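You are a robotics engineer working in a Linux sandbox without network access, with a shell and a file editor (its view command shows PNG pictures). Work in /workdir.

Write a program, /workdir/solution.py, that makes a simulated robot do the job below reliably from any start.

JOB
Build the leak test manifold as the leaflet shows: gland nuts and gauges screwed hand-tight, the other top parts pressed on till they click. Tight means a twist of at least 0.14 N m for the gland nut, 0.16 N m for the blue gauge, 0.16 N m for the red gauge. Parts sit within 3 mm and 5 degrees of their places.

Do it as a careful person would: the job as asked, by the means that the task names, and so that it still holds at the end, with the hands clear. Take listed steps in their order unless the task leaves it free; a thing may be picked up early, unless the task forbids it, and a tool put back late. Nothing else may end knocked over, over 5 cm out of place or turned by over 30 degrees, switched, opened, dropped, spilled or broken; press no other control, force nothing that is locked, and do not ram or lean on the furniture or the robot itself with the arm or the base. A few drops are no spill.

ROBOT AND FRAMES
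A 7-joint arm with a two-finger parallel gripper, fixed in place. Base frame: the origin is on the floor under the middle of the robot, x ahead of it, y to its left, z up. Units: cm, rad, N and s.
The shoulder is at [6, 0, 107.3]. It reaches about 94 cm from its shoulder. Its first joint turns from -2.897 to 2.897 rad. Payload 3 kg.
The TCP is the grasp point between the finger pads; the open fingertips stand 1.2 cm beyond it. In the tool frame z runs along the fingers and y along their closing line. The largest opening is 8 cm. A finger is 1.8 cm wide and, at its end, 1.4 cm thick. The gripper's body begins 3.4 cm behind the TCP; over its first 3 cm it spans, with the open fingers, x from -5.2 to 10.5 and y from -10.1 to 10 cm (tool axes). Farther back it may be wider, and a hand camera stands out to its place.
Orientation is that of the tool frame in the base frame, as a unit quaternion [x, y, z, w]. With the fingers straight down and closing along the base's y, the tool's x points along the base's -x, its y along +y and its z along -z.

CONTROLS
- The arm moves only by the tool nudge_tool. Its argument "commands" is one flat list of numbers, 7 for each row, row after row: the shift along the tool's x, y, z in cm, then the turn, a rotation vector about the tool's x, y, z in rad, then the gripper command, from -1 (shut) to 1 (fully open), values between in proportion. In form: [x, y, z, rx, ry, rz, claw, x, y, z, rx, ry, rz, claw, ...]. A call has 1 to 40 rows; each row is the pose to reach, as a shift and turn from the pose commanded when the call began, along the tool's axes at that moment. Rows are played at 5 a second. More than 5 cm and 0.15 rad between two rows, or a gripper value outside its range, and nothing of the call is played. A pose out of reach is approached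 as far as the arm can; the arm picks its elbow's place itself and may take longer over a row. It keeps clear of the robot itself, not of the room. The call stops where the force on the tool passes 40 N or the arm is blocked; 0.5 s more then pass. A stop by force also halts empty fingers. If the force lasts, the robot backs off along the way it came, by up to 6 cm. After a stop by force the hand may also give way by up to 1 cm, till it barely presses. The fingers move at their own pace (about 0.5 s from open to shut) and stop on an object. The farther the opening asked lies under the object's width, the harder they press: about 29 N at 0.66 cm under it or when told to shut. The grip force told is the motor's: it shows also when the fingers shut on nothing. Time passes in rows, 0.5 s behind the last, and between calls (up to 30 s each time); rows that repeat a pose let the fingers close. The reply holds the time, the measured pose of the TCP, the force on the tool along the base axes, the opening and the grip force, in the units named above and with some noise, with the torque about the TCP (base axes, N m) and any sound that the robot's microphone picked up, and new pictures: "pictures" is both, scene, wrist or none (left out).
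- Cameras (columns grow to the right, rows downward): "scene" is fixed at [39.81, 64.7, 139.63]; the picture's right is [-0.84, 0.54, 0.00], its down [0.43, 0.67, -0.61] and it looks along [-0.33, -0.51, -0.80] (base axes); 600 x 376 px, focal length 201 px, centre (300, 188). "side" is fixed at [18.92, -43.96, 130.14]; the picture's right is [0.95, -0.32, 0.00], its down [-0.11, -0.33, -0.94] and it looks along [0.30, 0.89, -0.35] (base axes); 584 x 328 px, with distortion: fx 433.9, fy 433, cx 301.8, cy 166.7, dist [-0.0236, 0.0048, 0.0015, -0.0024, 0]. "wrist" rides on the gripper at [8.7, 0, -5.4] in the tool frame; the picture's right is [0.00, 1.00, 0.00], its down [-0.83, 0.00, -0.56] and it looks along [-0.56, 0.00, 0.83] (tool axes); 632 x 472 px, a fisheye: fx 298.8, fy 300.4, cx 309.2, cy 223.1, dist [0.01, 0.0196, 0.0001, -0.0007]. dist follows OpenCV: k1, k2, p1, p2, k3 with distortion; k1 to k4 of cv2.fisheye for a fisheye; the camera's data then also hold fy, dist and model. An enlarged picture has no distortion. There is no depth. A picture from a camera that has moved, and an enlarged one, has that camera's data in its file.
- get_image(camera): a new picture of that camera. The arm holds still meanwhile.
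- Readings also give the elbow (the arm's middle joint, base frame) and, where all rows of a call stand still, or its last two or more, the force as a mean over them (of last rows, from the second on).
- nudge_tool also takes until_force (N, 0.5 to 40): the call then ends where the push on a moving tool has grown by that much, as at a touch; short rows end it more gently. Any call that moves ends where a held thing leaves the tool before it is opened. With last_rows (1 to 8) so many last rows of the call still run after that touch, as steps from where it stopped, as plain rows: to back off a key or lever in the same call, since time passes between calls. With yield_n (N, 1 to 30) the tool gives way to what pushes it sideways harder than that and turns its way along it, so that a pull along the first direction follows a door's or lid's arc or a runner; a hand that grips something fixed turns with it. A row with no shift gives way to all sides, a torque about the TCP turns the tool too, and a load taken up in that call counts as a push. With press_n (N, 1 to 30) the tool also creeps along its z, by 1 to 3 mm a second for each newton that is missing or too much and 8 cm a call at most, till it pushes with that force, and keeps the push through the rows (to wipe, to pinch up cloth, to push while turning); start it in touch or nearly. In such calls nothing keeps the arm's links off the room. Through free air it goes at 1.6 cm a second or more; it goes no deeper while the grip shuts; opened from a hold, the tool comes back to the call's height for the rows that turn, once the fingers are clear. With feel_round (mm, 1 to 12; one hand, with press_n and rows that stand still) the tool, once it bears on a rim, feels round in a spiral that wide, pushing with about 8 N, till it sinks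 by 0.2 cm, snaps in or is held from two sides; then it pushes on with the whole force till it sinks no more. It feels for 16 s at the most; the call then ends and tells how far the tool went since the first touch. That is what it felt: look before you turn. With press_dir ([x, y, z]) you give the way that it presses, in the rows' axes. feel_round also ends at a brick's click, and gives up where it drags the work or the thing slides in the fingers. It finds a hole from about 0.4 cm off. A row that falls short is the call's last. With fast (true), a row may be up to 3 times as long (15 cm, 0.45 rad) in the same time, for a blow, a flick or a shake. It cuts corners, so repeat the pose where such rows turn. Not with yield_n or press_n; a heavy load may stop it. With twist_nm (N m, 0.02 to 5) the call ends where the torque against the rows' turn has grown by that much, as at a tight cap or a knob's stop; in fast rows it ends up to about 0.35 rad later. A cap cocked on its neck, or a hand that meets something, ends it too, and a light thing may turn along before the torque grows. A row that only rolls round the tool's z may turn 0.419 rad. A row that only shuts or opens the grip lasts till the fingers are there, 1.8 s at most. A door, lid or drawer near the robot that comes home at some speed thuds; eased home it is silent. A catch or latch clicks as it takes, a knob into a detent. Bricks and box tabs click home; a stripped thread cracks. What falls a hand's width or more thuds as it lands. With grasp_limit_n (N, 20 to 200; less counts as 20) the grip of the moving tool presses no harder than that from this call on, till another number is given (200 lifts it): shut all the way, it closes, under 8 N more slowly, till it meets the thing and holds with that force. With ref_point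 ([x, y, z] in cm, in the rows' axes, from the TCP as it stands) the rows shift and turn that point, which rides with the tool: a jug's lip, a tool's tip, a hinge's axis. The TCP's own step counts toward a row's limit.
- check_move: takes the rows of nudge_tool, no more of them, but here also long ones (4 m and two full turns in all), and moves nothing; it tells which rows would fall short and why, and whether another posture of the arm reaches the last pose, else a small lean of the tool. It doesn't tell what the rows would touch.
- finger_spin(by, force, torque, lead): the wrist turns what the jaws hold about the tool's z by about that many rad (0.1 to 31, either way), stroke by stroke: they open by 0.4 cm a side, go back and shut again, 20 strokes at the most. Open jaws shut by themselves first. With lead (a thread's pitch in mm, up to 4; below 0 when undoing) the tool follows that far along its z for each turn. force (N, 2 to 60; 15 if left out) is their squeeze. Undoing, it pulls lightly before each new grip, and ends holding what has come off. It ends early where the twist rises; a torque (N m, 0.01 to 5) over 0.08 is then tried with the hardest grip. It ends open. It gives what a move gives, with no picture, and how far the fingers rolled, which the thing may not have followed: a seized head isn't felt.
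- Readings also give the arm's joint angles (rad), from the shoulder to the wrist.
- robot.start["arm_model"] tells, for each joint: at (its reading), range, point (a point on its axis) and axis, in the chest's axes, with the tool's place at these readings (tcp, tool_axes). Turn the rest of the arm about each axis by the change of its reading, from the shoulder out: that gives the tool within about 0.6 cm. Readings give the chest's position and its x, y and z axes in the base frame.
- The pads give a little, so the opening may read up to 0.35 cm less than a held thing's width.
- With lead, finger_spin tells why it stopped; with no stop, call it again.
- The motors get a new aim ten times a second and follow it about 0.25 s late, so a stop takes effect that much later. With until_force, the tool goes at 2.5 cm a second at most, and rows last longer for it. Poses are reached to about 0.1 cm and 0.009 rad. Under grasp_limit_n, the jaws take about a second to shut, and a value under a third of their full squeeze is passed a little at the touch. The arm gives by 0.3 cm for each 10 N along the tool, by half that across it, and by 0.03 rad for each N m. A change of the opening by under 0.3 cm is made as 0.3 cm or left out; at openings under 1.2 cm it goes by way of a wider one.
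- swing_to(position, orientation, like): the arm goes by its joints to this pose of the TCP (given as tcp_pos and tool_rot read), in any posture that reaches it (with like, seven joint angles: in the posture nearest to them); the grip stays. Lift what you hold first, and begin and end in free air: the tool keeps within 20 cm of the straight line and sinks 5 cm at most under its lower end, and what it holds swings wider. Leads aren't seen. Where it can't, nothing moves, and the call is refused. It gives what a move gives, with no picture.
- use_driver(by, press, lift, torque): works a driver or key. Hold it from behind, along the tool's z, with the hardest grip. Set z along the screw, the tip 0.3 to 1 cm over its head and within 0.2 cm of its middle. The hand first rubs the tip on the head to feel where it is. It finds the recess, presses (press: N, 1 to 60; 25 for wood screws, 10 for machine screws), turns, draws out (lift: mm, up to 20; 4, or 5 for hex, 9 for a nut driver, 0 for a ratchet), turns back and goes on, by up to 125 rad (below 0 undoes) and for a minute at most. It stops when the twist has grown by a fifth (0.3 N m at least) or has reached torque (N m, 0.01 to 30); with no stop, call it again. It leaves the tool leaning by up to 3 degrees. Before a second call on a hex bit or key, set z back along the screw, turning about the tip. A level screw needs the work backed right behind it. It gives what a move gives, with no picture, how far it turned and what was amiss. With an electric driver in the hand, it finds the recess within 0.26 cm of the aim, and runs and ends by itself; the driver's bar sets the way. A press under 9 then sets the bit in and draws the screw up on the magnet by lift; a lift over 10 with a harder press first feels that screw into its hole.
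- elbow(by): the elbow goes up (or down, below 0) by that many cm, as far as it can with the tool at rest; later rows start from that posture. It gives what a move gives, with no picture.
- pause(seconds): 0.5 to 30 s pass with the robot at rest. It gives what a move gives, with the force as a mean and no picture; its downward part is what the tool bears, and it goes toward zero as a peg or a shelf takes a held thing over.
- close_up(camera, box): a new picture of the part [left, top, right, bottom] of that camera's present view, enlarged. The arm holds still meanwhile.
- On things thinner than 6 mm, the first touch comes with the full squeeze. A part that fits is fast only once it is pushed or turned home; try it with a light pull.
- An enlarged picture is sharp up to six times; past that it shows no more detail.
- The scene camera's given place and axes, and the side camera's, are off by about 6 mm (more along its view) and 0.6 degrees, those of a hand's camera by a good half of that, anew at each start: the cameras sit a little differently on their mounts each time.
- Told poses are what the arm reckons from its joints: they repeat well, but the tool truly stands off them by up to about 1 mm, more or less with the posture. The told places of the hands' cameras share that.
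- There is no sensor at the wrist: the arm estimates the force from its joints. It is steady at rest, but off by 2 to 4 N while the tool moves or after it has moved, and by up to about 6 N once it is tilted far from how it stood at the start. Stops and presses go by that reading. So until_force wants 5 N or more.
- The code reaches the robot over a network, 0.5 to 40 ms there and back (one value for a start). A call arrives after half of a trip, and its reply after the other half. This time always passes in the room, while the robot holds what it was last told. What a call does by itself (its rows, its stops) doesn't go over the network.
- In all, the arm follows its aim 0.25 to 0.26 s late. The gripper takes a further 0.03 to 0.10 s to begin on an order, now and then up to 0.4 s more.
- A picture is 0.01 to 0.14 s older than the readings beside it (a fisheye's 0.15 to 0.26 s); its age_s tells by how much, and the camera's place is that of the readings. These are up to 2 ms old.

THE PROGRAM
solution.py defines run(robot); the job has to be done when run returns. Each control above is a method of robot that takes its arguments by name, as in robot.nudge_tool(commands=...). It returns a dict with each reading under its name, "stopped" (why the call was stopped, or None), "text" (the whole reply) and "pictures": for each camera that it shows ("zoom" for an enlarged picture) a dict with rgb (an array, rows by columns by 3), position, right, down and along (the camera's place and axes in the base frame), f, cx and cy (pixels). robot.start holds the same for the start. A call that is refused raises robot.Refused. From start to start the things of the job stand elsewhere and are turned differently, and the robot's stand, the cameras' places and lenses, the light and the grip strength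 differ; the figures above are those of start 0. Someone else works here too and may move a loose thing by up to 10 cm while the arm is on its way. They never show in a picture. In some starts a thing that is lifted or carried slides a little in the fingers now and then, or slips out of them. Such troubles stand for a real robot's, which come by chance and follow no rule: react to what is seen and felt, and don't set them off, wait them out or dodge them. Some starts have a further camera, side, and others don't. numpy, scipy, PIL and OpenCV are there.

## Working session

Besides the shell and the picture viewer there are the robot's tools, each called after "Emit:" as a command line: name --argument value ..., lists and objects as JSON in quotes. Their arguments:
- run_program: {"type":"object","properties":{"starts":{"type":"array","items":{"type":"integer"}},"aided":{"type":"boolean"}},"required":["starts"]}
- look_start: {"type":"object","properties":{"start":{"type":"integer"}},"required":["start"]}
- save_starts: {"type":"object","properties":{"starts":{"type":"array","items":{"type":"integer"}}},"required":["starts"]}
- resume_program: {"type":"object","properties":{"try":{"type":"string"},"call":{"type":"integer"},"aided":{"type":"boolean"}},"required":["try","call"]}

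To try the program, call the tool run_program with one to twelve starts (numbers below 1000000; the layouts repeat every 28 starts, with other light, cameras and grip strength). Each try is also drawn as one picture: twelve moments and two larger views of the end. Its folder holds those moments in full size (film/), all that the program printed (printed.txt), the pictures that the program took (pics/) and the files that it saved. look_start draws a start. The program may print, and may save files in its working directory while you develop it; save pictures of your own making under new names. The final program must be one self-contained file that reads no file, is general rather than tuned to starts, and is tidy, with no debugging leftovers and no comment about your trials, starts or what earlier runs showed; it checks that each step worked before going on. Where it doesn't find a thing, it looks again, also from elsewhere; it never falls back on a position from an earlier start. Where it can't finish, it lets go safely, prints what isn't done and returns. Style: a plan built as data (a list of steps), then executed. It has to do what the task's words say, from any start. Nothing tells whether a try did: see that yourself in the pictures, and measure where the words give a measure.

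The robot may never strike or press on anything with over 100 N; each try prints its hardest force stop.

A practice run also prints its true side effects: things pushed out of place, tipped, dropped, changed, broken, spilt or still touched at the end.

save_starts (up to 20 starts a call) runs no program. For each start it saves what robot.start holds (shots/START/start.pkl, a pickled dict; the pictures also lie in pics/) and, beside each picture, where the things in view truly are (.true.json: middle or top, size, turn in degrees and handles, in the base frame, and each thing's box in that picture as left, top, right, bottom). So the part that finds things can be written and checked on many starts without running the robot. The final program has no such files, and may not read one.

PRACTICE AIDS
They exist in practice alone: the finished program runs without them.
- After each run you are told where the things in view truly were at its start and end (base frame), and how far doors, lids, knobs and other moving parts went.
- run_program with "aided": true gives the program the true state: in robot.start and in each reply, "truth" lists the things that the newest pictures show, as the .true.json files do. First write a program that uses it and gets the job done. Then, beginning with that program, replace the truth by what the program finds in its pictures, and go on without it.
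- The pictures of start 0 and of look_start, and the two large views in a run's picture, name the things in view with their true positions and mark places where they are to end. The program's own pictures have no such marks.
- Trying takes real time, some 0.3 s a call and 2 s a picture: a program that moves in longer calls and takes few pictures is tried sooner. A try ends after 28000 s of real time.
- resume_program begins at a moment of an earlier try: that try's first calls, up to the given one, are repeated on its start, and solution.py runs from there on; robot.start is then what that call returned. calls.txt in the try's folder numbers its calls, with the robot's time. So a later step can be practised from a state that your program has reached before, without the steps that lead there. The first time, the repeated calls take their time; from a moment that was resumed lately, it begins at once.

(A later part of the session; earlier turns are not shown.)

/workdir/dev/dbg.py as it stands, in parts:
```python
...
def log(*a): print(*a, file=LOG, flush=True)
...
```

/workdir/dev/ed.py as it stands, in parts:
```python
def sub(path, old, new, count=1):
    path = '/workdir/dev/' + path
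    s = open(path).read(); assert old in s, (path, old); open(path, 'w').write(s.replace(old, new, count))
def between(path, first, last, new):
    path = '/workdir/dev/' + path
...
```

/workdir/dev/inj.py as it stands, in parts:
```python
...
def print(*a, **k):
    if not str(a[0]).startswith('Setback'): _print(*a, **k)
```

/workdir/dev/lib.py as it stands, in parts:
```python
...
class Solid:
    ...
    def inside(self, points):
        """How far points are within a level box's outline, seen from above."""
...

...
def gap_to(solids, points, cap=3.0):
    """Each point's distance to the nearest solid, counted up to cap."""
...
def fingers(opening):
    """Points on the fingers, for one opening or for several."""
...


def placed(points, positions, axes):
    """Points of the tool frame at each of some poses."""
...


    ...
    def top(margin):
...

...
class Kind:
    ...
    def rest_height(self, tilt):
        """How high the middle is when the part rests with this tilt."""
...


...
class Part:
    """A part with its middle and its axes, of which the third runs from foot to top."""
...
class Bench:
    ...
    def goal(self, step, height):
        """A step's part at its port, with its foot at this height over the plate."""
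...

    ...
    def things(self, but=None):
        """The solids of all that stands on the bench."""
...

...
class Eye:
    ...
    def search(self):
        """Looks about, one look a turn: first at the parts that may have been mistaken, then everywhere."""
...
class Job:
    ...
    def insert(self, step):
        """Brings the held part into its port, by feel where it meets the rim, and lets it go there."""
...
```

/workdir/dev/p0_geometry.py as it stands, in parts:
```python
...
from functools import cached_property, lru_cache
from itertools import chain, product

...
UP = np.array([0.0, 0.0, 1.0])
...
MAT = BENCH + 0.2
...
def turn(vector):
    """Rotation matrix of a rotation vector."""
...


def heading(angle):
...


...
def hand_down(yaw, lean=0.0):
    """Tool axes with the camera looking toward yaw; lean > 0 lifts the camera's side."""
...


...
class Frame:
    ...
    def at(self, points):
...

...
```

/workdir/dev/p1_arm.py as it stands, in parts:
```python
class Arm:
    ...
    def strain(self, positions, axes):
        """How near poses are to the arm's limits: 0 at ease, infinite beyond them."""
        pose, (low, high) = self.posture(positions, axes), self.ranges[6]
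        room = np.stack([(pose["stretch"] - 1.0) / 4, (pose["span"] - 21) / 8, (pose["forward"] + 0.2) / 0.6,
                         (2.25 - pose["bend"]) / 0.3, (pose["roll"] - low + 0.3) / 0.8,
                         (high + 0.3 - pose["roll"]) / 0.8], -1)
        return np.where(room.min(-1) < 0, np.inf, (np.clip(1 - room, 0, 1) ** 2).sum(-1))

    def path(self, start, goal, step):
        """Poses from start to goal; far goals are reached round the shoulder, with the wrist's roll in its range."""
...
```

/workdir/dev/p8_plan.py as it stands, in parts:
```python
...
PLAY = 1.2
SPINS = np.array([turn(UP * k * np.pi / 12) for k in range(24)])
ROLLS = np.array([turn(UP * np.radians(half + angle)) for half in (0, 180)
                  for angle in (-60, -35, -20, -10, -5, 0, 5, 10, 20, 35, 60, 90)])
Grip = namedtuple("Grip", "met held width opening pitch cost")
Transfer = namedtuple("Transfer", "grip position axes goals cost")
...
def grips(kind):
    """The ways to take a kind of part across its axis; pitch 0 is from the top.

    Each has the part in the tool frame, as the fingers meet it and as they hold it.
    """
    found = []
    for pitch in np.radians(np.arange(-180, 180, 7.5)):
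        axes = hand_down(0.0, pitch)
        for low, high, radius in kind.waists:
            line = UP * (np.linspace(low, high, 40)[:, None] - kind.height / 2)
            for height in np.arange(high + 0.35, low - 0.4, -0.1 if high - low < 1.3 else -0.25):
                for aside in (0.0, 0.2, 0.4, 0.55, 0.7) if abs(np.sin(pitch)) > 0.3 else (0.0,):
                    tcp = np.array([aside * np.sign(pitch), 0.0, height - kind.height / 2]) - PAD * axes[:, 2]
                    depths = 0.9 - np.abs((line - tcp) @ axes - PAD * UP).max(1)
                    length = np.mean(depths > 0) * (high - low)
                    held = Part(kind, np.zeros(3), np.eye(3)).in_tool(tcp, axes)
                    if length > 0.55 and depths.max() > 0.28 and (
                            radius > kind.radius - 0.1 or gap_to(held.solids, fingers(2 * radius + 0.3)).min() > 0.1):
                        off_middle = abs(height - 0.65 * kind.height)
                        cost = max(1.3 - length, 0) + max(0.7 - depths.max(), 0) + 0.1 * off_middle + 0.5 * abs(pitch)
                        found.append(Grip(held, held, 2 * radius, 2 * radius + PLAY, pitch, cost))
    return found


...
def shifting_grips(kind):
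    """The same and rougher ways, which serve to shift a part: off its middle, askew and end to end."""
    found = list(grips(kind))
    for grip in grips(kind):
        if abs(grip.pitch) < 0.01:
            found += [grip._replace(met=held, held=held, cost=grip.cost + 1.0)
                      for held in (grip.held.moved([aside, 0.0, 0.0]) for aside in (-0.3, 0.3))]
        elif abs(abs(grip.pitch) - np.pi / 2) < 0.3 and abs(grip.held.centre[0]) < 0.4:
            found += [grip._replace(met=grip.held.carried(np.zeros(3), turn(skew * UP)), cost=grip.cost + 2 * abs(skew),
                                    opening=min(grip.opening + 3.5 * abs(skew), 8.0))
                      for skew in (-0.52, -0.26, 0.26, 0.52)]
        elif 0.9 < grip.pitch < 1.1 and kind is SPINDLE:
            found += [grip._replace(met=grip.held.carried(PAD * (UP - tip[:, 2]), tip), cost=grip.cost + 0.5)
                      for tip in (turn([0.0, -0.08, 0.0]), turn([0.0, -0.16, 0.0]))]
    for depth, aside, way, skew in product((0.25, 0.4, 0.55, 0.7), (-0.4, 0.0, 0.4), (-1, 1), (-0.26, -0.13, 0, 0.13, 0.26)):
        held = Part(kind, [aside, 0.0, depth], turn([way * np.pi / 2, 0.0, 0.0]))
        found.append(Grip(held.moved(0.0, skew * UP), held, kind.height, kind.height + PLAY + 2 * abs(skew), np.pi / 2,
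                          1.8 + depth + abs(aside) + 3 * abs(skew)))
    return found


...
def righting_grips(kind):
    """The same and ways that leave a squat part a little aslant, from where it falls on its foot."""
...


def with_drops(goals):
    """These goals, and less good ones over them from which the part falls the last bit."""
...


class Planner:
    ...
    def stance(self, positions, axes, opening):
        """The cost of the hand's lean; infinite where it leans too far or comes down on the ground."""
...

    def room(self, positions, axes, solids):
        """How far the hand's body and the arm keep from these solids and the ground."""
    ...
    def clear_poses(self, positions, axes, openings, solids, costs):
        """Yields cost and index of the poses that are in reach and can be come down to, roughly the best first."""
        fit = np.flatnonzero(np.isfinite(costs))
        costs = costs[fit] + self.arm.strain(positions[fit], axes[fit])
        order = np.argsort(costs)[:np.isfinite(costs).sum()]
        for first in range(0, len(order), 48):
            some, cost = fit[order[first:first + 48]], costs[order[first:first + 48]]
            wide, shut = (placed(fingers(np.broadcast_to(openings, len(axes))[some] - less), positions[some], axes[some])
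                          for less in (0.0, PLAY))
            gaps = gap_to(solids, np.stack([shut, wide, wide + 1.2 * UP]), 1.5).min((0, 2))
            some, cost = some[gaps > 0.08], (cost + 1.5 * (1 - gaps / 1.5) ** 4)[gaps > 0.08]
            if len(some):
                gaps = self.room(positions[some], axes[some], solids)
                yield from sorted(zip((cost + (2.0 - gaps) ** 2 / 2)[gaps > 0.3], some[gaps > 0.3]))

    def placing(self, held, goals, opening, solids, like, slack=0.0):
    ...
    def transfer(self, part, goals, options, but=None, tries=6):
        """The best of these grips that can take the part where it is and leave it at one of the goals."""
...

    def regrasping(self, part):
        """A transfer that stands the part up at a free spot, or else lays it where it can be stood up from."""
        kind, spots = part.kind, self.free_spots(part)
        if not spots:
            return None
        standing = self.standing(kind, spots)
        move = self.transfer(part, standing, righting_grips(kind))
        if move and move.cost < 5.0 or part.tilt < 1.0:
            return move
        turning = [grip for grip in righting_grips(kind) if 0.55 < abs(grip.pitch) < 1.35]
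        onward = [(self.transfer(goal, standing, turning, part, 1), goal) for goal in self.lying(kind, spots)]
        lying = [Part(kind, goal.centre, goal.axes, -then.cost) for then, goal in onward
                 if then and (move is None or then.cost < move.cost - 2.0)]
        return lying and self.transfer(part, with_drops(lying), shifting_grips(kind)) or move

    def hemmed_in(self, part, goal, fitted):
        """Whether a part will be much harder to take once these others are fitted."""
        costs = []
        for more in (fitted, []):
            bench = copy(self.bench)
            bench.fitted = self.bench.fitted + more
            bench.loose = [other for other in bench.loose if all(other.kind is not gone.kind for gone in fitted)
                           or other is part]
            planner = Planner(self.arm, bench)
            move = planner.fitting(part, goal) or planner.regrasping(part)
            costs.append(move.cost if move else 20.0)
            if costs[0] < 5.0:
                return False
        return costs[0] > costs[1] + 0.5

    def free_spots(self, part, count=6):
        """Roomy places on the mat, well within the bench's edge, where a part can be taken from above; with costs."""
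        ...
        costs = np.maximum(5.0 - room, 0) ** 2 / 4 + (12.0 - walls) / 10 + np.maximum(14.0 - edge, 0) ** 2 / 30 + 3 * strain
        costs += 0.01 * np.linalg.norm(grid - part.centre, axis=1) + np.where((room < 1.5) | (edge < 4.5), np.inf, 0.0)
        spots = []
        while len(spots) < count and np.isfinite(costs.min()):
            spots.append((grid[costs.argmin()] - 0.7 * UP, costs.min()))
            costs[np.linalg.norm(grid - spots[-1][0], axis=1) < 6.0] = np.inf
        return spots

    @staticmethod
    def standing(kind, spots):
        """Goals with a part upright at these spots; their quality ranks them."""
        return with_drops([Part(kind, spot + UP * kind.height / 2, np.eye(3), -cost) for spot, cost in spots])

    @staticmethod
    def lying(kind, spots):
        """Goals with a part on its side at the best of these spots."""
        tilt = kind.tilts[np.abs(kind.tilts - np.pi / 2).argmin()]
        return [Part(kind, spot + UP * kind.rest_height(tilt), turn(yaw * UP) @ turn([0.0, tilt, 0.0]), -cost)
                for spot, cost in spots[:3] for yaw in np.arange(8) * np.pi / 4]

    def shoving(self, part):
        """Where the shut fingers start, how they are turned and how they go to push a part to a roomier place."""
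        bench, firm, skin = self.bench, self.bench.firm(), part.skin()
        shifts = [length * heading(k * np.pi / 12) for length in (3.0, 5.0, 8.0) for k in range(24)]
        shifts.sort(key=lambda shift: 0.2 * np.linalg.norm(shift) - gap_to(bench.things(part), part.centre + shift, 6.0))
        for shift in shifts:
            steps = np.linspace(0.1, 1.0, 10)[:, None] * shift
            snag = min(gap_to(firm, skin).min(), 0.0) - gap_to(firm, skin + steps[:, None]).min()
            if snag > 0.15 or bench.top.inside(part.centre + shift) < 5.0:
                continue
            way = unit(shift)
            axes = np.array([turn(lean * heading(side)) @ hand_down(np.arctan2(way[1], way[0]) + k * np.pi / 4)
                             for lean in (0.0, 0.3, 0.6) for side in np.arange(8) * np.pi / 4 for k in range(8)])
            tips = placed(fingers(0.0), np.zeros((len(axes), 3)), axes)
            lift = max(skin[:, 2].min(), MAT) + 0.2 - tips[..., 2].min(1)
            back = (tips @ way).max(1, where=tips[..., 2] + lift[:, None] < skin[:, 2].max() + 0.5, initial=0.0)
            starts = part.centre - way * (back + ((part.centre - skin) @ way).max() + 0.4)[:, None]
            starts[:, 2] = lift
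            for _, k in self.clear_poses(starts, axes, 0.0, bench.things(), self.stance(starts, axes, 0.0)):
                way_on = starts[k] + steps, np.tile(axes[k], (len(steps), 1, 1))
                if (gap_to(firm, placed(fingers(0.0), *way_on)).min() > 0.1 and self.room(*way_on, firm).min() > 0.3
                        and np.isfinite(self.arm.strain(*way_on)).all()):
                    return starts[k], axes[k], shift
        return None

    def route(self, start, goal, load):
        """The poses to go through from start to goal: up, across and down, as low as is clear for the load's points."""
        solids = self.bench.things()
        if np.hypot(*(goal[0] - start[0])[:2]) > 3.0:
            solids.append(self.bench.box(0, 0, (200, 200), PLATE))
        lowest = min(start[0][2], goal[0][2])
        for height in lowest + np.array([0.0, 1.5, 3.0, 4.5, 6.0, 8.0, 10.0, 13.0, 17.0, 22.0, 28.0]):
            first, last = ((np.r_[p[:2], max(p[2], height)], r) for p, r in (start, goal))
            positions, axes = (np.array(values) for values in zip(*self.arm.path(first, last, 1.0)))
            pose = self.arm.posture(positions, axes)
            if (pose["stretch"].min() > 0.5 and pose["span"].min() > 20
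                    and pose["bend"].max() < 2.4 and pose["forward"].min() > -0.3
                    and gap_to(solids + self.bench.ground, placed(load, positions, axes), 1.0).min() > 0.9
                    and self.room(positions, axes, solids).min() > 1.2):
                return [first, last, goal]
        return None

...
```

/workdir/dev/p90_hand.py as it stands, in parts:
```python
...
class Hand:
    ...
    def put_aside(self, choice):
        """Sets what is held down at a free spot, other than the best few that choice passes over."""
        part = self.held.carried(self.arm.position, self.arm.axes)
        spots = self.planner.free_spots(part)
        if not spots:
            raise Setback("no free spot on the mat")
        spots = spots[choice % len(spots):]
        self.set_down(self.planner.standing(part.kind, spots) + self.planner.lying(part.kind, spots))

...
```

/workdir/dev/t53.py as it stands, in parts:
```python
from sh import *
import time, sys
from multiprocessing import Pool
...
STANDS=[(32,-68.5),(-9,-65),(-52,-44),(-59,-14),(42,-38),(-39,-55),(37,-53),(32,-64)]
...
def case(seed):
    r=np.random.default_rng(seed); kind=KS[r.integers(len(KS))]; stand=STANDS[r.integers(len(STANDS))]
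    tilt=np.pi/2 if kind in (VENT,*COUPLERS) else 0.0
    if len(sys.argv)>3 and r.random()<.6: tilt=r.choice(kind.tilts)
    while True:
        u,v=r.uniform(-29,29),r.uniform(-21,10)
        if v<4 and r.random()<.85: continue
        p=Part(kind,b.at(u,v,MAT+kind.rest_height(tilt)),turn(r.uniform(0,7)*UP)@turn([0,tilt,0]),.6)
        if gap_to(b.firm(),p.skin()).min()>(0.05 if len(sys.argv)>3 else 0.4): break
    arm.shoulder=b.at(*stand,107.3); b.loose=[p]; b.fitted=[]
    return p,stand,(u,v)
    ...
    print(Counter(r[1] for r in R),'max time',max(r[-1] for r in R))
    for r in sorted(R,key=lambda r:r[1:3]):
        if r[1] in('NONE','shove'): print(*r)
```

```bash
cd /workdir && awk '/== 13 /,/== 14 /' runs/028_start20/log.txt | awk '/inspect red gauge \[  5.7 -13.3\]/,/shove/' | cut -c1-250; awk '/== 13 /,/== 14 /' runs/028_start20/log.txt | awk '/shove/{n++} n==2||n==5' | cut -c1-200 | head -12; grep -h "== 13" -A3 runs/028_start20/log.txt | cut -c1-200
```

```text
  inspect red gauge [  5.7 -13.3] z86.39 tilt 0 q0.79 moved 0.4  err [ 0.09 -0.08 -0.01] tilt 0
  pick pitch 0 lean 0 cost 0.1 w 5.20 held [0.   0.   1.92] 
     #735 nudge until_f=10.0 [41.16, 36.34, 88.28] F [0.7, 0.8, 0.3] w 6.5  
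     #739 nudge [41.16, 36.3, 88.31] F [0.3, 0.1, -0.7] w 5.14  
     #740 nudge until_f=14.0 [41.16, 36.3, 89.38] F [-0.2, 0.4, -0.6] w 5.08  
  insert
     #745 nudge until_f=10.0 [57.36, 36.17, 93.32] F [-0.9, 1.8, 0.7] w 5.08 row 4: TOUCH 
     #749 nudge until_f=7.0 [57.26, 36.23, 93.35] F [2.2, -0.9, -0.2] w 5.08 row 5: TOUCH 
     #750 nudge press_n=8 feel_ro=3.5 [57.86, 35.65, 93.29] F [3.2, 5.1, 6.2] w 5.08  {'the tool went ': [0.57, -0.57, -0.04]}
     #751 nudge until_f=7.0 [57.86, 35.69, 93.32] F [2.5, 4.6, 0.1] w 5.08 row 4: TOUCH 
     #752 nudge press_n=8 feel_ro=3.5 [58.24, 35.78, 93.16] F [3.7, -0.2, 5.2] w 5.08  {'the tool went ': [0.42, 0.12, -0.14]}
     #753 nudge until_f=7.0 [58.18, 35.8, 93.18] F [2.3, 0.4, 1.1] w 5.08 row 4: TOUCH 
     #754 nudge press_n=12 feel_ro=3.5 [58.45, 35.6, 93.09] F [-1.6, 1.9, 5.0] w 5.08  {'the tool went ': [0.33, -0.23, -0.09]}
     #755 nudge until_f=7.0 [58.56, 35.53, 93.02] F [1.8, 1.9, 0.9] w 5.08 row 5: TOUCH 
     #756 nudge press_n=16 feel_ro=3.5 [59.69, 35.14, 92.39] F [-2.5, 5.6, 5.8] w 5.08  {'the tool went ': [1.11, -0.39, -0.63]}
     #757 nudge until_f=7.0 [59.7, 34.97, 92.39] F [-1.6, 2.0, 0.6] w 5.08 row 4: TOUCH 
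  screw
     #762 finge by=25.0 lead=1.5 torque=0.25 [57.28, 36.19, 92.86] F [0.6, 0.2, 0.2] w 0.0 the jaws are shut, and hold nothing {'fingers rolled': 0.0, 'strokes': 0}
     #763 finge by=-3.0 lead=-1.5 torque=0.5 [57.28, 36.19, 92.86] F [0.7, 0.2, 0.2] w 0.0 the jaws are shut, and hold nothing {'fingers rolled': 0.0, 'strokes': 0}
     #764 nudge [57.28, 36.19, 92.86] F [0.8, 0.2, 0.2] w 0.0  
  !! the red gauge isn't in place
  recover
  scan [7.1 5.3] 13.0 0.15 [] []
  inspect red gauge [ 7.1 13.6] z86.18 tilt 179 q0.61 moved 0.3  
  shove
  shove
     #775 nudge until_f=10.0 [69.28, 30.24, 86.18] F [1.1, -0.6, 0.9] w 0.0  
     #779 nudge until_f=12.0 [68.56, 33.04, 86.23] F [1.1, 0.1, -0.7] w 0.0  
     #781 nudge until_f=14.0 [68.63, 32.73, 87.27] F [0.6, 0.6, -0.2] w 0.0  
  inspect red gauge [ 4.8 13.1] z86.19 tilt 179 q0.61 moved 0.6  err [-0.03  0.14 -0.01] tilt 180
  shove
     #807 nudge until_f=10.0 [68.39, 36.75, 85.55] F [-1.7, 1.5, 0.3] w 0.0  
     #811 nudge until_f=12.0 [67.5, 39.61, 85.68] F [0.7, -1.9, 1.9] w 0.0  
     #813 nudge until_f=14.0 [67.52, 39.36, 86.56] F [-1.2, 0.6, -1.4] w 0.0  
  inspect red gauge [-1.3 12. ] z86.18 tilt 179 q0.62 moved 1.8  err [-0.05 -0.06 -0.02] tilt 180
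== 13 red gauge call 639 clock 1334.8 real 1405
  inspect red gauge [17.5  0.9] z86.15 tilt 47 q0.69 moved 0.1  err [ 0.03 -0.07  0.15] tilt 46
  pick pitch 0 lean 47 cost 1.2 w 5.20 held [0.   0.   1.92] 
     #643 nudge until_f=10.0 [55.52, 23.08, 87.46] F [1.1, 1.8, 1.8] w 6.52  
```

```bash
cd /workdir && cp -r dev/p*.py /tmp/ && mkdir -p dev/old7 && cp dev/p[0-9]*.py dev/old7/ && python - <<'E'
import sys; sys.path.insert(0,'dev')
from ed import sub, between
sub('p8_plan.py', """SPINS = np.array([turn(UP * k * np.pi / 12) for k in range(24)])
ROLLS = np.array([turn(UP * np.radians(half + angle)) for half in (0, 180)
                  for angle in (-60, -35, -20, -10, -5, 0, 5, 10, 20, 35, 60, 90)])
""", """# The turns about a part's axis at which the hand may take it: when it stands, and when it lies.
SPINS = np.array([turn(UP * k * np.pi / 15) for k in range(30)])
ROLLS = np.array([turn(UP * np.radians(half + angle)) for half in (0, 180)
                  for angle in (-60, -45, -33, -23, -16, -10, -5, 0, 5, 10, 16, 23, 33, 45, 60)])
""")
sub('p8_plan.py', "np.radians(np.arange(-180, 180, 7.5))", "np.radians(np.arange(-180, 180, 5))")
sub('p8_plan.py', "turn([way * np.pi / 2, 0.0, 0.0]))", "turn([way * np.pi / 2, 0.0, 0.0]) @ turn(np.pi / 2 * UP))")
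sub('p8_plan.py', """                yield from sorted(zip((cost + (2.0 - gaps) ** 2 / 2)[gaps > 0.3], some[gaps > 0.3]))
""", """                cost = cost + (2.0 - gaps) ** 2 / 2 + 10 * np.maximum(0.35 - gaps, 0)
                yield from sorted(zip(cost[gaps > 0.15], some[gaps > 0.15]))
""")
sub('p1_arm.py', """(pose["stretch"] - 1.0) / 4,""", """(pose["stretch"] - 0.6) / 4.4,""")
sub('p8_plan.py', """pose["stretch"].min() > 0.5""", """pose["stretch"].min() > 0.3""")
sub('p8_plan.py', "lowest + np.array([0.0, 1.5, 3.0, 4.5, 6.0, 8.0, 10.0, 13.0, 17.0, 22.0, 28.0])", "lowest + np.r_[np.arange(0.0, 12.0, 0.75), 13.0, 15.0, 18.0, 22.0, 28.0]")
between('p8_plan.py', "    def regrasping(self, part):", "    def hemmed_in(", '''    def regrasping(self, part):
        """A transfer that stands the part up at a free spot, or else leaves it where that is easier to do."""
        kind, spots = part.kind, self.free_spots(part)
        if not spots:
            return None
        standing = self.standing(kind, spots)
        move = self.transfer(part, standing, righting_grips(kind))
        if move and move.cost < 5.0:
            return move
        if part.tilt > 1.0:
            turning = [grip for grip in righting_grips(kind) if 0.55 < abs(grip.pitch) < 1.35]
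            onward = [(self.transfer(goal, standing, turning, part, 1), goal) for goal in self.resting(kind, spots)]
            lying = [Part(kind, goal.centre, goal.axes, -then.cost) for then, goal in onward
                     if then and (move is None or then.cost < move.cost - 2.0)]
            move = lying and self.transfer(part, with_drops(lying), shifting_grips(kind)) or move
        if move is None and part.tilt > 0.3 and np.linalg.norm(spots[0][0] - part.centre) > 6.0:
            move = self.transfer(part, with_drops(self.resting(kind, spots, part.tilt)), shifting_grips(kind))
        return move

''')
between('p8_plan.py', "    @staticmethod\n    def lying(", "    def route(", '''    @staticmethod
    def resting(kind, spots, tilt=np.pi / 2):
        """Goals with a part lying at about this tilt at the best of these spots."""
        tilt = kind.tilts[np.abs(kind.tilts - tilt).argmin()]
        return [Part(kind, spot + UP * kind.rest_height(tilt), turn(yaw * UP) @ turn([0.0, tilt, 0.0]), -cost)
                for spot, cost in spots[:3] for yaw in np.arange(8) * np.pi / 4]

    def behind(self, part, way):
        """The best few poses from which the shut fingers can push a part this way."""
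        skin, yaw = part.skin(), np.arctan2(way[1], way[0])
        leans = [np.zeros(3)] + [lean * heading(k * np.pi / 6) for lean in (0.15, 0.3, 0.4, 0.55, 0.7, 0.85, 1.0)
                                 for k in range(12)]
        axes = np.array(3 * [turn(lean) @ hand_down(yaw + k * np.pi / 6) for lean in leans for k in range(12)])
        low, high = max(skin[:, 2].min(), MAT), skin[:, 2].max()
        levels = np.repeat(np.linspace(low + 0.2, low + 0.7 * (high - low), 3), len(axes) // 3)
        tips = placed(fingers(0.0), np.zeros((len(axes), 3)), axes)
        lifts = levels - tips[..., 2].min(1)
        backs = (tips @ way).max(1, where=tips[..., 2] + lifts[:, None] < high + 0.5, initial=0.0)
        starts = part.centre - way * (backs + ((part.centre - skin) @ way).max() + 0.4)[:, None]
        starts[:, 2] = lifts
        costs = self.stance(starts, axes, 0.0) + 2 * (levels - low)
        return [(starts[k], axes[k]) for _, k in islice(self.clear_poses(starts, axes, 0.0, self.bench.things(), costs), 20)]

    def shoving(self, part):
        """Where the shut fingers start, how they are turned and how they go to push a part to a better place."""
        bench, firm, skin = self.bench, self.bench.firm(), part.skin()
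        spots = np.array([spot for spot, _ in self.free_spots(part)] or [bench.at(0, -12)])

        def badness(shift):
            place = part.centre + shift
            return (0.3 * np.linalg.norm(spots - place, axis=1).min() - gap_to(bench.things(part), place, 6.0)
                    + max(np.linalg.norm(place - self.arm.shoulder) - 80.0, 0.0) + 0.1 * np.linalg.norm(shift))

        starts = lru_cache(lambda k: self.behind(part, heading(k * np.pi / 12)))
        pushes = [(k, length * heading(k * np.pi / 12)) for length in (3.0, 5.0, 8.0) for k in range(24)]
        for k, shift in sorted(pushes, key=lambda push: badness(push[1])):
            steps = np.linspace(0.1, 1.0, 10)[:, None] * shift
            snag = min(gap_to(firm, skin).min(), 0.0) - gap_to(firm, skin + steps[:, None]).min()
            for start, axes in starts(k) if snag < 0.15 and bench.top.inside(part.centre + shift) > 5.0 else []:
                way = start + steps, np.tile(axes, (len(steps), 1, 1))
                if (gap_to(firm, placed(fingers(0.0), *way)).min() > 0.1 and self.room(*way, firm).min() > 0.15
                        and np.isfinite(self.arm.strain(*way)).all()):
                    return start, axes, shift
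        return None

''')
sub('p0_geometry.py', "import chain, product", "import chain, islice, product")
sub('p90_hand.py', "self.planner.lying(", "self.planner.resting(")
E
dev/build.sh dev/dbg.py
python - <<'E'
import sys; sys.path.insert(0,'/workdir/dev')
from ed import sub
sub('t53.py', "        if gap_to(b.firm(),p.skin()).min()>(", "        if np.linalg.norm(p.centre-b.at(*stand,107.3))>93.5 or np.linalg.norm(p.centre-b.at(*stand,107.3))<82 and r.random()<float(os.environ.get('FAR',0)): continue\n        if gap_to(b.firm(),p.skin()).min()>(")
sub('t53.py', "import time, sys", "import time, sys, os")
sub('t53.py', "        u,v=r.uniform", "        stand=STANDS[r.integers(len(STANDS))]; u,v=r.uniform")
sub('t53.py', "    for r in sorted(R,key=lambda r:r[1:3]):\n        if r[1] in('NONE','shove'): print(*r)", "    for r in sorted(R,key=lambda r:r[1:3]):\n        if r[1] in('NONE',): print(*r)")
E
export OMP_NUM_THREADS=1 OPENBLAS_NUM_THREADS=1; time FAR=1 python dev/t53.py 0 200
```

```text
Counter({'regrasp': 141, 'shove': 33, 'fit': 14, 'NONE': 12}) max time 3.8
39 NONE blue handwheel 0 (32, -68.5) [-12.0, 8.3] 88 1.6
86 NONE blue handwheel 0 (32, -68.5) [-9.5, 9.0] 88 1.7
194 NONE blue handwheel 0 (32, -68.5) [-13.1, 8.1] 89 1.5
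137 NONE gauze strainer 0 (32, -68.5) [-12.9, 10.0] 90 1.3
158 NONE gauze strainer 0 (32, -68.5) [-11.6, 8.0] 88 1.3
98 NONE gland nut 0 (32, -68.5) [-14.6, 7.9] 89 1.0
103 NONE safety vent 90 (32, -68.5) [-18.4, 5.7] 90 3.8
140 NONE sight ring 0 (32, -68.5) [-13.7, 8.5] 90 1.0
42 NONE valve seat 0 (32, -68.5) [-8.4, 9.1] 87 1.5
57 NONE valve seat 0 (32, -64) [-15.3, 6.9] 85 2.0
191 NONE valve seat 0 (-52, -44) [21.3, 9.1] 91 1.1
176 NONE valve spindle 0 (32, -68.5) [-14.2, 9.3] 90 1.5
real	1m48.549s
user	3m18.467s
sys	0m9.971s
```

```bash
cd /workdir && cat > dev/t54.py <<'E'
import glob,re,sys,numpy as np
from collections import defaultdict
R=defaultdict(list)
for f in sorted(glob.glob('/workdir/runs/%s_start*/log.txt'%sys.argv[1])):
    L=open(f).read().split('\n'); kind=None
    for i,l in enumerate(L):
        if l.startswith('== '): kind=l.split(' call')[0].split()[-1]
        if l=='  insert':
            rows=[]
            for m in L[i+1:]:
                if not m.startswith('     #') or 'until_f=14' in m: break
                if 'elbow' in m: continue
                rows.append((np.array(eval(re.search(r'\[[^\]]*\]',m)[0])),m))
            if len(rows)<2 or 'until_f=10' not in rows[0][1]: continue
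            feel=sum('feel' in r[1] for r in rows); t=[r[0] for r in rows if 'until_f=7' in r[1]]
            if not t: continue
            R[kind].append((feel,t[0][2]-rows[0][0][2]+.4,np.hypot(*(t[-1]-rows[0][0])[:2]),t[-1][2]-rows[0][0][2]+.4,f.split('/')[-2]))
for k,v in R.items():
    a=np.array([x[:4] for x in v]); rim=a[a[:,0]>0]
    print(k,len(a),'feels',np.bincount(a[:,0].astype(int)),'rim touch vs mouth',np.sort(rim[:,1]).round(2)[[0,len(rim)//2,-2%len(rim),-1]] if len(rim) else '','lateral',np.sort(a[:,2])[-3:].round(2),'end',np.percentile(a[:,3],[0,50,90,100]).round(2))
E
python dev/t54.py '02[678]'
```

```text
seat 70 feels [44 25  0  0  1] rim touch vs mouth [-0.37 -0.15 -0.03  0.02] lateral [0.22 0.24 0.32] end [-0.77 -0.4  -0.31 -0.24]
spindle 78 feels [55 23] rim touch vs mouth [-0.23 -0.12  0.02  0.04] lateral [0.22 0.23 0.23] end [-1.98 -1.4  -1.33 -1.28]
nut 68 feels [56  6  0  0  6] rim touch vs mouth [-1.01 -0.73 -0.58 -0.16] lateral [0.72 0.84 0.85] end [-2.54 -2.35 -1.98 -0.68]
strainer 20 feels [15  5] rim touch vs mouth [-0.11 -0.08 -0.06 -0.  ] lateral [0.11 0.11 0.18] end [-1.26 -0.9  -0.8  -0.73]
vent 19 feels [19] rim touch vs mouth  lateral [0.09 0.1  0.11] end [-0.83 -0.79 -0.74 -0.71]
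ring 19 feels [19] rim touch vs mouth  lateral [0.12 0.12 0.13] end [-0.46 -0.36 -0.31 -0.28]
gauge 40 feels [33  3  1  0  3] rim touch vs mouth [-0.16  0.01  0.39  0.43] lateral [0.23 0.66 2.63] end [-0.55 -0.43 -0.38  0.38]
coupler 37 feels [31  6] rim touch vs mouth [-0.36 -0.21 -0.19 -0.12] lateral [0.15 0.18 0.19] end [-1.47 -1.38 -1.3   0.14]
handwheel 53 feels [34 19] rim touch vs mouth [-0.71 -0.2  -0.07 -0.01] lateral [0.15 0.16 0.18] end [-1.37 -1.26 -1.19 -0.75]
```

```bash
cd /workdir && grep -c "!!" runs/02[678]_start*/log.txt | tr '\n' ' ' | sed 's/runs\///g; s/\/log.txt//g'; echo; grep "!! " runs/02[78]_start*/log.txt | grep -v "slipped out" | sed 's/runs\///; s/\/log.txt//' | sort | uniq -c | cut -c1-130; grep -B12 "nut doesn't go in" runs/028_start2[0-9]/log.txt | cut -c1-230 | sed 's/runs\/028_//; s/\/log.txt//' | head -30
```

```text
026_start10:6 026_start11:0 026_start12:11 026_start13:0 026_start5:11 026_start7:2 026_start8:1 026_start9:1 027_start10:1 027_start12:0 027_start14:5 027_start15:0 027_start16:0 027_start17:0 027_start18:0 027_start5:2 028_start19:29 028_start20:19 028_start21:10 028_start22:16 028_start23:15 028_start24:9 028_start25:16 028_start26:19 
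      1 027_start10:  !! the fingers have missed the valve seat
      3 027_start14:  !! something is in the way
      1 027_start14:  !! the blue gauge doesn't go in
      1 027_start5:  !!!! no red coupler is to be seen
      1 028_start19:  !! the fingers have missed the valve seat
      6 028_start19:  !! the valve seat isn't where it was
      6 028_start19:  !! the valve spindle meets nothing in its port
      2 028_start19:  !!!! there were too many setbacks
      4 028_start20:  !! no way to take the red gauge
      2 028_start20:  !! something is in the way
      1 028_start20:  !! the red gauge isn't in place
      1 028_start20:  !!!! there were too many setbacks
      1 028_start21:  !! the sight ring isn't where it was
      1 028_start22:  !!!! no red handwheel is to be seen
      1 028_start23:  !! no way to take the valve seat
      7 028_start23:  !! the valve spindle meets nothing in its port
      1 028_start23:  !!!! no valve seat is to be seen
      1 028_start23:  !!!! there were too many setbacks
      1 028_start24:  !! the fingers have missed the red handwheel
      1 028_start24:  !! the valve seat isn't where it was
      1 028_start25:  !! the fingers have missed the gland nut
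      1 028_start25:  !! the gland nut isn't in place
```

```bash
cd /workdir && for x in "027_start10:fingers have missed" "028_start19:fingers have missed" "028_start24:fingers have missed" "028_start25:fingers have missed"; do f=runs/${x%%:*}/log.txt; echo "-- $x"; grep -B6 -A4 "${x##*:}" $f | grep -v "recover" | cut -c1-170; done; echo; grep -B12 -A5 "nut isn't in place" runs/028_start25/log.txt | cut -c1-250
```

```text
-- 027_start10:fingers have missed
  filling 0.152
== 1 valve seat call 41 clock 69.3 real 119
  inspect valve seat [-20.3 -15. ] z84.80 tilt 0 q0.66 moved 0.1  err [-0.07 -0.03  0.  ] tilt 0
  pick pitch 0 lean 0 cost 1.9 w 1.40 held [0.  0.  1.1] 
     #45 nudge until_f=10.0 [5.05, 57.86, 85.87] F [1.1, 1.2, -1.3] w 2.6  
     #49 nudge [5.09, 57.88, 85.85] F [1.5, 0.7, -0.7] w 0.0  
  !! the fingers have missed the valve seat
  inspect valve seat None at [-20.3 -15. ] z84.80 tilt 0 q0.23  None
  scan [-20.3 -15. ] [('valve spindle', 1)] []
  inspect valve seat [ -3.4 -13.1] z84.80 tilt 0 q0.69 moved 0.1  err [-0.09 -0.06  0.  ] tilt 0
-- 028_start19:fingers have missed
     #61 nudge until_f=14.0 [57.67, 51.8, 100.26] F [-1.0, -0.4, 0.7] w 0.0  
  inspect valve seat [-21.9 -14.3] z84.80 tilt 0 q0.66 moved 0.1  err [ 0.02 -0.04  0.  ] tilt 0
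  LANDED valve seat at [-21.9 -14.3] z 84.8 tilt 0 went 8.9
  pick pitch 0 lean 0 cost 1.9 w 1.40 held [0.  0.  1.1] 
     #66 nudge until_f=10.0 [45.27, 63.85, 85.94] F [-0.3, -0.1, 0.8] w 2.6  
     #70 nudge [45.2, 63.92, 85.93] F [-2.0, 0.4, 0.7] w 0.0  
  !! the fingers have missed the valve seat
  inspect valve seat [-20.5   6.7] z84.80 tilt 0 q0.68 moved 0.0  err [ 0.13 -0.08  0.  ] tilt 0
  pick pitch 29 lean 29 cost 3.9 w 1.40 held [-0.42  0.    0.99] 
     #79 nudge until_f=10.0 [66.12, 62.29, 85.85] F [0.0, -1.5, 2.3] w 2.6  
-- 028_start24:fingers have missed
== 18 red handwheel call 689 clock 1512.9 real 1571
     #691 elbow by=10 [48.21, 21.68, 95.02] F [-0.5, 0.6, -0.6] w 0.0  {'out of reach, ': 'row 1'}
  inspect red handwheel [ 16.3 -10.3] z85.23 tilt 1 q0.85 moved 0.0  
  pick pitch 0 lean 0 cost 0.4 w 3.60 held [0.   0.   0.72] 
     #694 nudge until_f=10.0 [49.13, 20.69, 85.97] F [-0.1, 0.5, -0.7] w 4.81  
     #698 nudge [49.22, 20.77, 85.96] F [-0.5, 0.9, 0.2] w 0.0  
  !! the fingers have missed the red handwheel
  inspect red handwheel [  9.4 -12.6] z85.23 tilt 0 q0.86 moved 7.3  
  pick pitch 0 lean 0 cost 0.5 w 3.60 held [0.   0.   0.72] 
     #706 nudge until_f=10.0 [46.8, 27.65, 85.95] F [0.7, -0.1, -0.7] w 4.81  
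-- 028_start25:fingers have missed
     #319 nudge until_f=7.0 [18.58, 55.49, 86.63] F [-3.7, -1.2, 0.4] w 2.54 row 8: TOUCH 
  inspect gland nut [-23.1  -1.5] z85.50 tilt 90 q0.46 moved 0.6  err [ 0.37  0.25 -0.  ] tilt 90
  pick pitch 67 lean 22 cost 3.5 w 2.90 held [-0.3   0.    0.97] rough
     #331 elbow by=10 [19.7, 55.59, 89.75] F [-1.6, 0.2, -0.3] w 4.06  {'out of reach, ': 'row 1'}
     #332 nudge until_f=10.0 [19.82, 55.55, 86.29] F [-1.9, 0.2, 0.7] w 4.06  
     #333 nudge [19.81, 55.54, 86.27] F [-2.0, 0.2, 0.7] w 1.36  
  !! the fingers have missed the gland nut
  inspect gland nut [-23.   -1.4] z85.50 tilt 89 q0.31 moved 0.2  err [ 0.22  0.42 -0.  ] tilt 90
  pick pitch -52 lean 37 cost 3.6 w 2.90 held [0.51 0.   0.9 ] rough
     #343 nudge until_f=10.0 [19.03, 55.64, 85.98] F [-0.8, 0.1, -1.2] w 4.06  

  pick pitch 0 lean 0 cost 0.8 w 2.90 held [0.  0.  0.8] 
     #363 nudge until_f=10.0 [19.44, 55.81, 85.8] F [-1.2, -1.9, 1.9] w 3.98  
     #367 nudge [19.36, 55.74, 85.68] F [-2.0, -0.8, 1.4] w 2.57  
     #368 nudge until_f=14.0 [19.34, 55.78, 86.7] F [-2.3, -1.3, -0.7] w 2.57  
  insert
     #372 nudge until_f=10.0 [41.61, 31.61, 93.23] F [-1.9, -1.1, 0.3] w 2.57  
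     #375 nudge until_f=7.0 [41.59, 31.63, 90.85] F [-2.3, -0.6, 0.5] w 2.57 row 20: TOUCH 
  screw
     #380 finge by=25.0 lead=1.5 torque=0.25 [41.41, 31.51, 90.66] F [-1.9, -1.4, -0.5] w 4.1  {'fingers rolled': 19.548, 'strokes': 7}
     #381 finge by=10.45 lead=1.5 torque=0.25 [41.54, 31.6, 90.63] F [-1.9, -0.6, -0.5] w 4.1  {'fingers rolled': 10.455, 'strokes': 5}
     #382 finge by=-25.0 lead=-1.5 torque=0.5 [41.54, 31.6, 91.24] F [-1.2, -1.0, -1.0] w 2.57 it has come off its thread and is still held {'fingers rolled': -5.934, 'strokes': 3}
     #383 nudge [41.54, 31.6, 91.22] F [-1.2, -1.0, -1.1] w 2.57  
  !! the gland nut isn't in place
  recover
     #384 nudge until_f=14.0 [41.52, 31.57, 92.32] F [-0.8, -1.2, -1.8] w 2.57  
  put_aside
  set_down
     #388 nudge until_f=10.0 [25.49, 34.47, 86.93] F [-1.4, -0.7, 0.1] w 2.57  
```

```bash
cd /workdir && awk '/== 12/{exit} {print}' runs/027_start14/log.txt | grep -B4 -A5 "in the way" | cut -c1-170; grep -B3 -A3 "in the way" runs/028_start20/log.txt | cut -c1-170
```

```text
     #251 elbow by=10 [16.72, -32.75, 89.91] F [1.7, 0.1, -0.6] w 2.8  {'out of reach, ': 'row 1'}
     #252 nudge until_f=10.0 [16.69, -32.77, 89.46] F [2.0, -0.2, 0.1] w 2.8  {'out of reach, ': "row 2 (row 2: the arm would meet the robot's body; short by 0.5 cm and 0
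     #253 nudge until_f=10.0 [16.69, -32.77, 89.47] F [2.0, -0.1, 0.1] w 2.8  {'out of reach, ': "row 1 (row 1: the arm would meet the robot's body; short by 0.4 cm and 0
     #254 nudge until_f=10.0 [16.69, -32.77, 89.47] F [2.0, -0.2, 0.1] w 2.8  {'out of reach, ': "row 1 (row 1: the arm would meet the robot's body; short by 0.4 cm and 0
  !! something is in the way
  recover
  inspect safety vent [ 19.3 -21. ] z84.96 tilt 88 q0.74 moved 0.1  err [-0.08  0.01  0.06] tilt 90
  pick pitch 59 lean 28 cost 4.8 w 1.60 held [-0.56  0.    1.38] 
     #260 elbow by=10 [16.72, -32.86, 89.91] F [0.2, 1.4, 0.8] w 2.8  {'out of reach, ': 'row 1'}
     #261 nudge until_f=10.0 [16.66, -32.86, 88.95] F [0.0, 1.5, -0.1] w 2.8  {'out of reach, ': "row 3 (row 3: the arm would meet the robot's body; short by 0.4 cm and 0
     #262 nudge until_f=10.0 [16.66, -32.87, 88.96] F [0.0, 1.6, -0.1] w 2.8  {'out of reach, ': "row 1 (row 1: the arm would meet the robot's body; short by 0.4 cm and 0
     #263 nudge until_f=10.0 [16.66, -32.87, 88.96] F [0.1, 1.6, -0.1] w 2.8  {'out of reach, ': "row 1 (row 1: the arm would meet the robot's body; short by 0.4 cm and 0
  !! something is in the way
  recover
     #266 elbow by=10 [22.04, -33.22, 94.73] F [0.0, 0.3, -1.6] w 2.8  {'out of reach, ': 'row 1'}
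  inspect safety vent [ 19.3 -21.1] z84.96 tilt 87 q0.71 moved 0.1  err [0.02 0.04 0.06] tilt 90
  pick pitch 59 lean 27 cost 4.3 w 1.60 held [-0.85  0.    1.38] 
     #270 nudge until_f=10.0 [16.58, -32.82, 85.8] F [0.0, 0.2, 0.1] w 2.8  
     #1582 nudge until_f=14.0 [49.06, 63.11, 88.46] F [-1.3, 1.8, -0.7] w 2.32  
  set_down
     #1584 nudge until_f=10.0 [49.07, 63.1, 89.44] F [-0.3, -1.6, 0.6] w 0.92 row 3: TOUCH 
  !! something is in the way
  !!!! there were too many setbacks
FAILED red gauge there were too many setbacks
  put_aside
  set_down
     #1585 nudge until_f=10.0 [49.05, 63.11, 89.44] F [-1.4, -0.5, 0.2] w 0.92 row 3: TOUCH 
  !! something is in the way
     #1586 nudge until_f=7.0 [49.04, 63.12, 89.45] F [-2.2, 0.6, 1.0] w 0.92 row 2: TOUCH 
== 14 blue coupler call 1588 clock 3137.3 real 2848
  inspect red gauge None at [-6.9 12.1] z86.18 tilt 179 q0.19  None
```

```bash
cd /workdir && grep -v "^     #" runs/028_start25/log.txt | awk '/DROP gland nut/,/== 9/' | grep -E "inspect|pick|!!|screw" | cut -c1-150; grep -h "gland nut" runs/028_start26/log.txt | grep inspect | cut -c1-150 | tail -8
```

```text
  !! the gland nut has slipped out
  inspect gland nut [17.9 -0.8] z84.89 tilt 176 q0.67 moved 0.2  err [-0.09 -0.11 -0.01] tilt 180
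  inspect gland nut [17.3  1.2] z84.89 tilt 177 q0.69 moved 1.2  err [ 0.06  0.02 -0.01] tilt 180
  inspect gland nut [16.9  8. ] z84.89 tilt 177 q0.71 moved 0.8  err [ 0.   -0.11 -0.01] tilt 180
  pick pitch 150 lean 27 cost 12.0 w 2.90 held [-0.26  0.    1.21] 
  inspect gland nut [-23.1  -1.5] z85.50 tilt 90 q0.46 moved 0.6  err [ 0.37  0.25 -0.  ] tilt 90
  pick pitch 67 lean 22 cost 3.5 w 2.90 held [-0.3   0.    0.97] rough
  !! the fingers have missed the gland nut
  inspect gland nut [-23.   -1.4] z85.50 tilt 89 q0.31 moved 0.2  err [ 0.22  0.42 -0.  ] tilt 90
  pick pitch -52 lean 37 cost 3.6 w 2.90 held [0.51 0.   0.9 ] rough
  inspect gland nut [-23.8  -1.1] z84.89 tilt 0 q0.71 moved 0.6  err [ 0.07  0.   -0.01] tilt 180
  pick pitch 0 lean 0 cost 0.8 w 2.90 held [0.  0.  0.8] 
  screw
  !! the gland nut isn't in place
  inspect gland nut [ -4.6 -12. ] z84.89 tilt 177 q0.70 moved 0.4 was tilt 0 
  pick pitch -127 lean 50 cost 12.7 w 2.90 held [-0.51  0.    1.15] 
  inspect gland nut [-24.1  -1.8] z85.50 tilt 89 q0.37 moved 1.0  err [-0.16 -0.14 -0.  ] tilt 90
  pick pitch 67 lean 21 cost 3.7 w 2.90 held [-0.3   0.    0.97] rough
  inspect gland nut [-23.9  -1.1] z84.89 tilt 0 q0.72 moved 0.6  err [ 0.16 -0.02 -0.01] tilt 0
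  pick pitch 0 lean 0 cost 0.6 w 2.90 held [0.  0.  0.8] 
  screw
  inspect gland nut [-28.    0.6] z84.87 tilt 0 q0.66 moved 0.2  err [ 0.1   0.03 -0.03] tilt 0
  inspect gland nut [-22.2 -16. ] z84.87 tilt 0 q0.59 moved 0.1  err [ 0.11  0.   -0.03] tilt 0
  inspect gland nut [-24.7  -6.9] z84.85 tilt 0 q0.83 moved 0.2  err [-0.05  0.04 -0.05] tilt 0
  inspect gland nut [-23.1 -15.3] z84.88 tilt 0 q0.82 moved 0.1  err [ 0.08  0.05 -0.02] tilt 0
  inspect gland nut [-0.3 -9.3] z84.89 tilt 177 q0.70 moved 0.2  err [-0.09  0.11 -0.01] tilt 180
  inspect gland nut [-19.5  -9.1] z84.89 tilt 178 q0.67 moved 2.9 was tilt 90 err [-0.08 -0.04 -0.01] tilt 180
  inspect gland nut [-27.3  -5.6] z85.50 tilt 90 q0.42 moved 0.7  err [ 0.14 -0.11 -0.  ] tilt 90
  inspect gland nut [-21.9  -8.6] z84.82 tilt 0 q0.79 moved 0.4  err [ 0.01  0.05 -0.08] tilt 0
```

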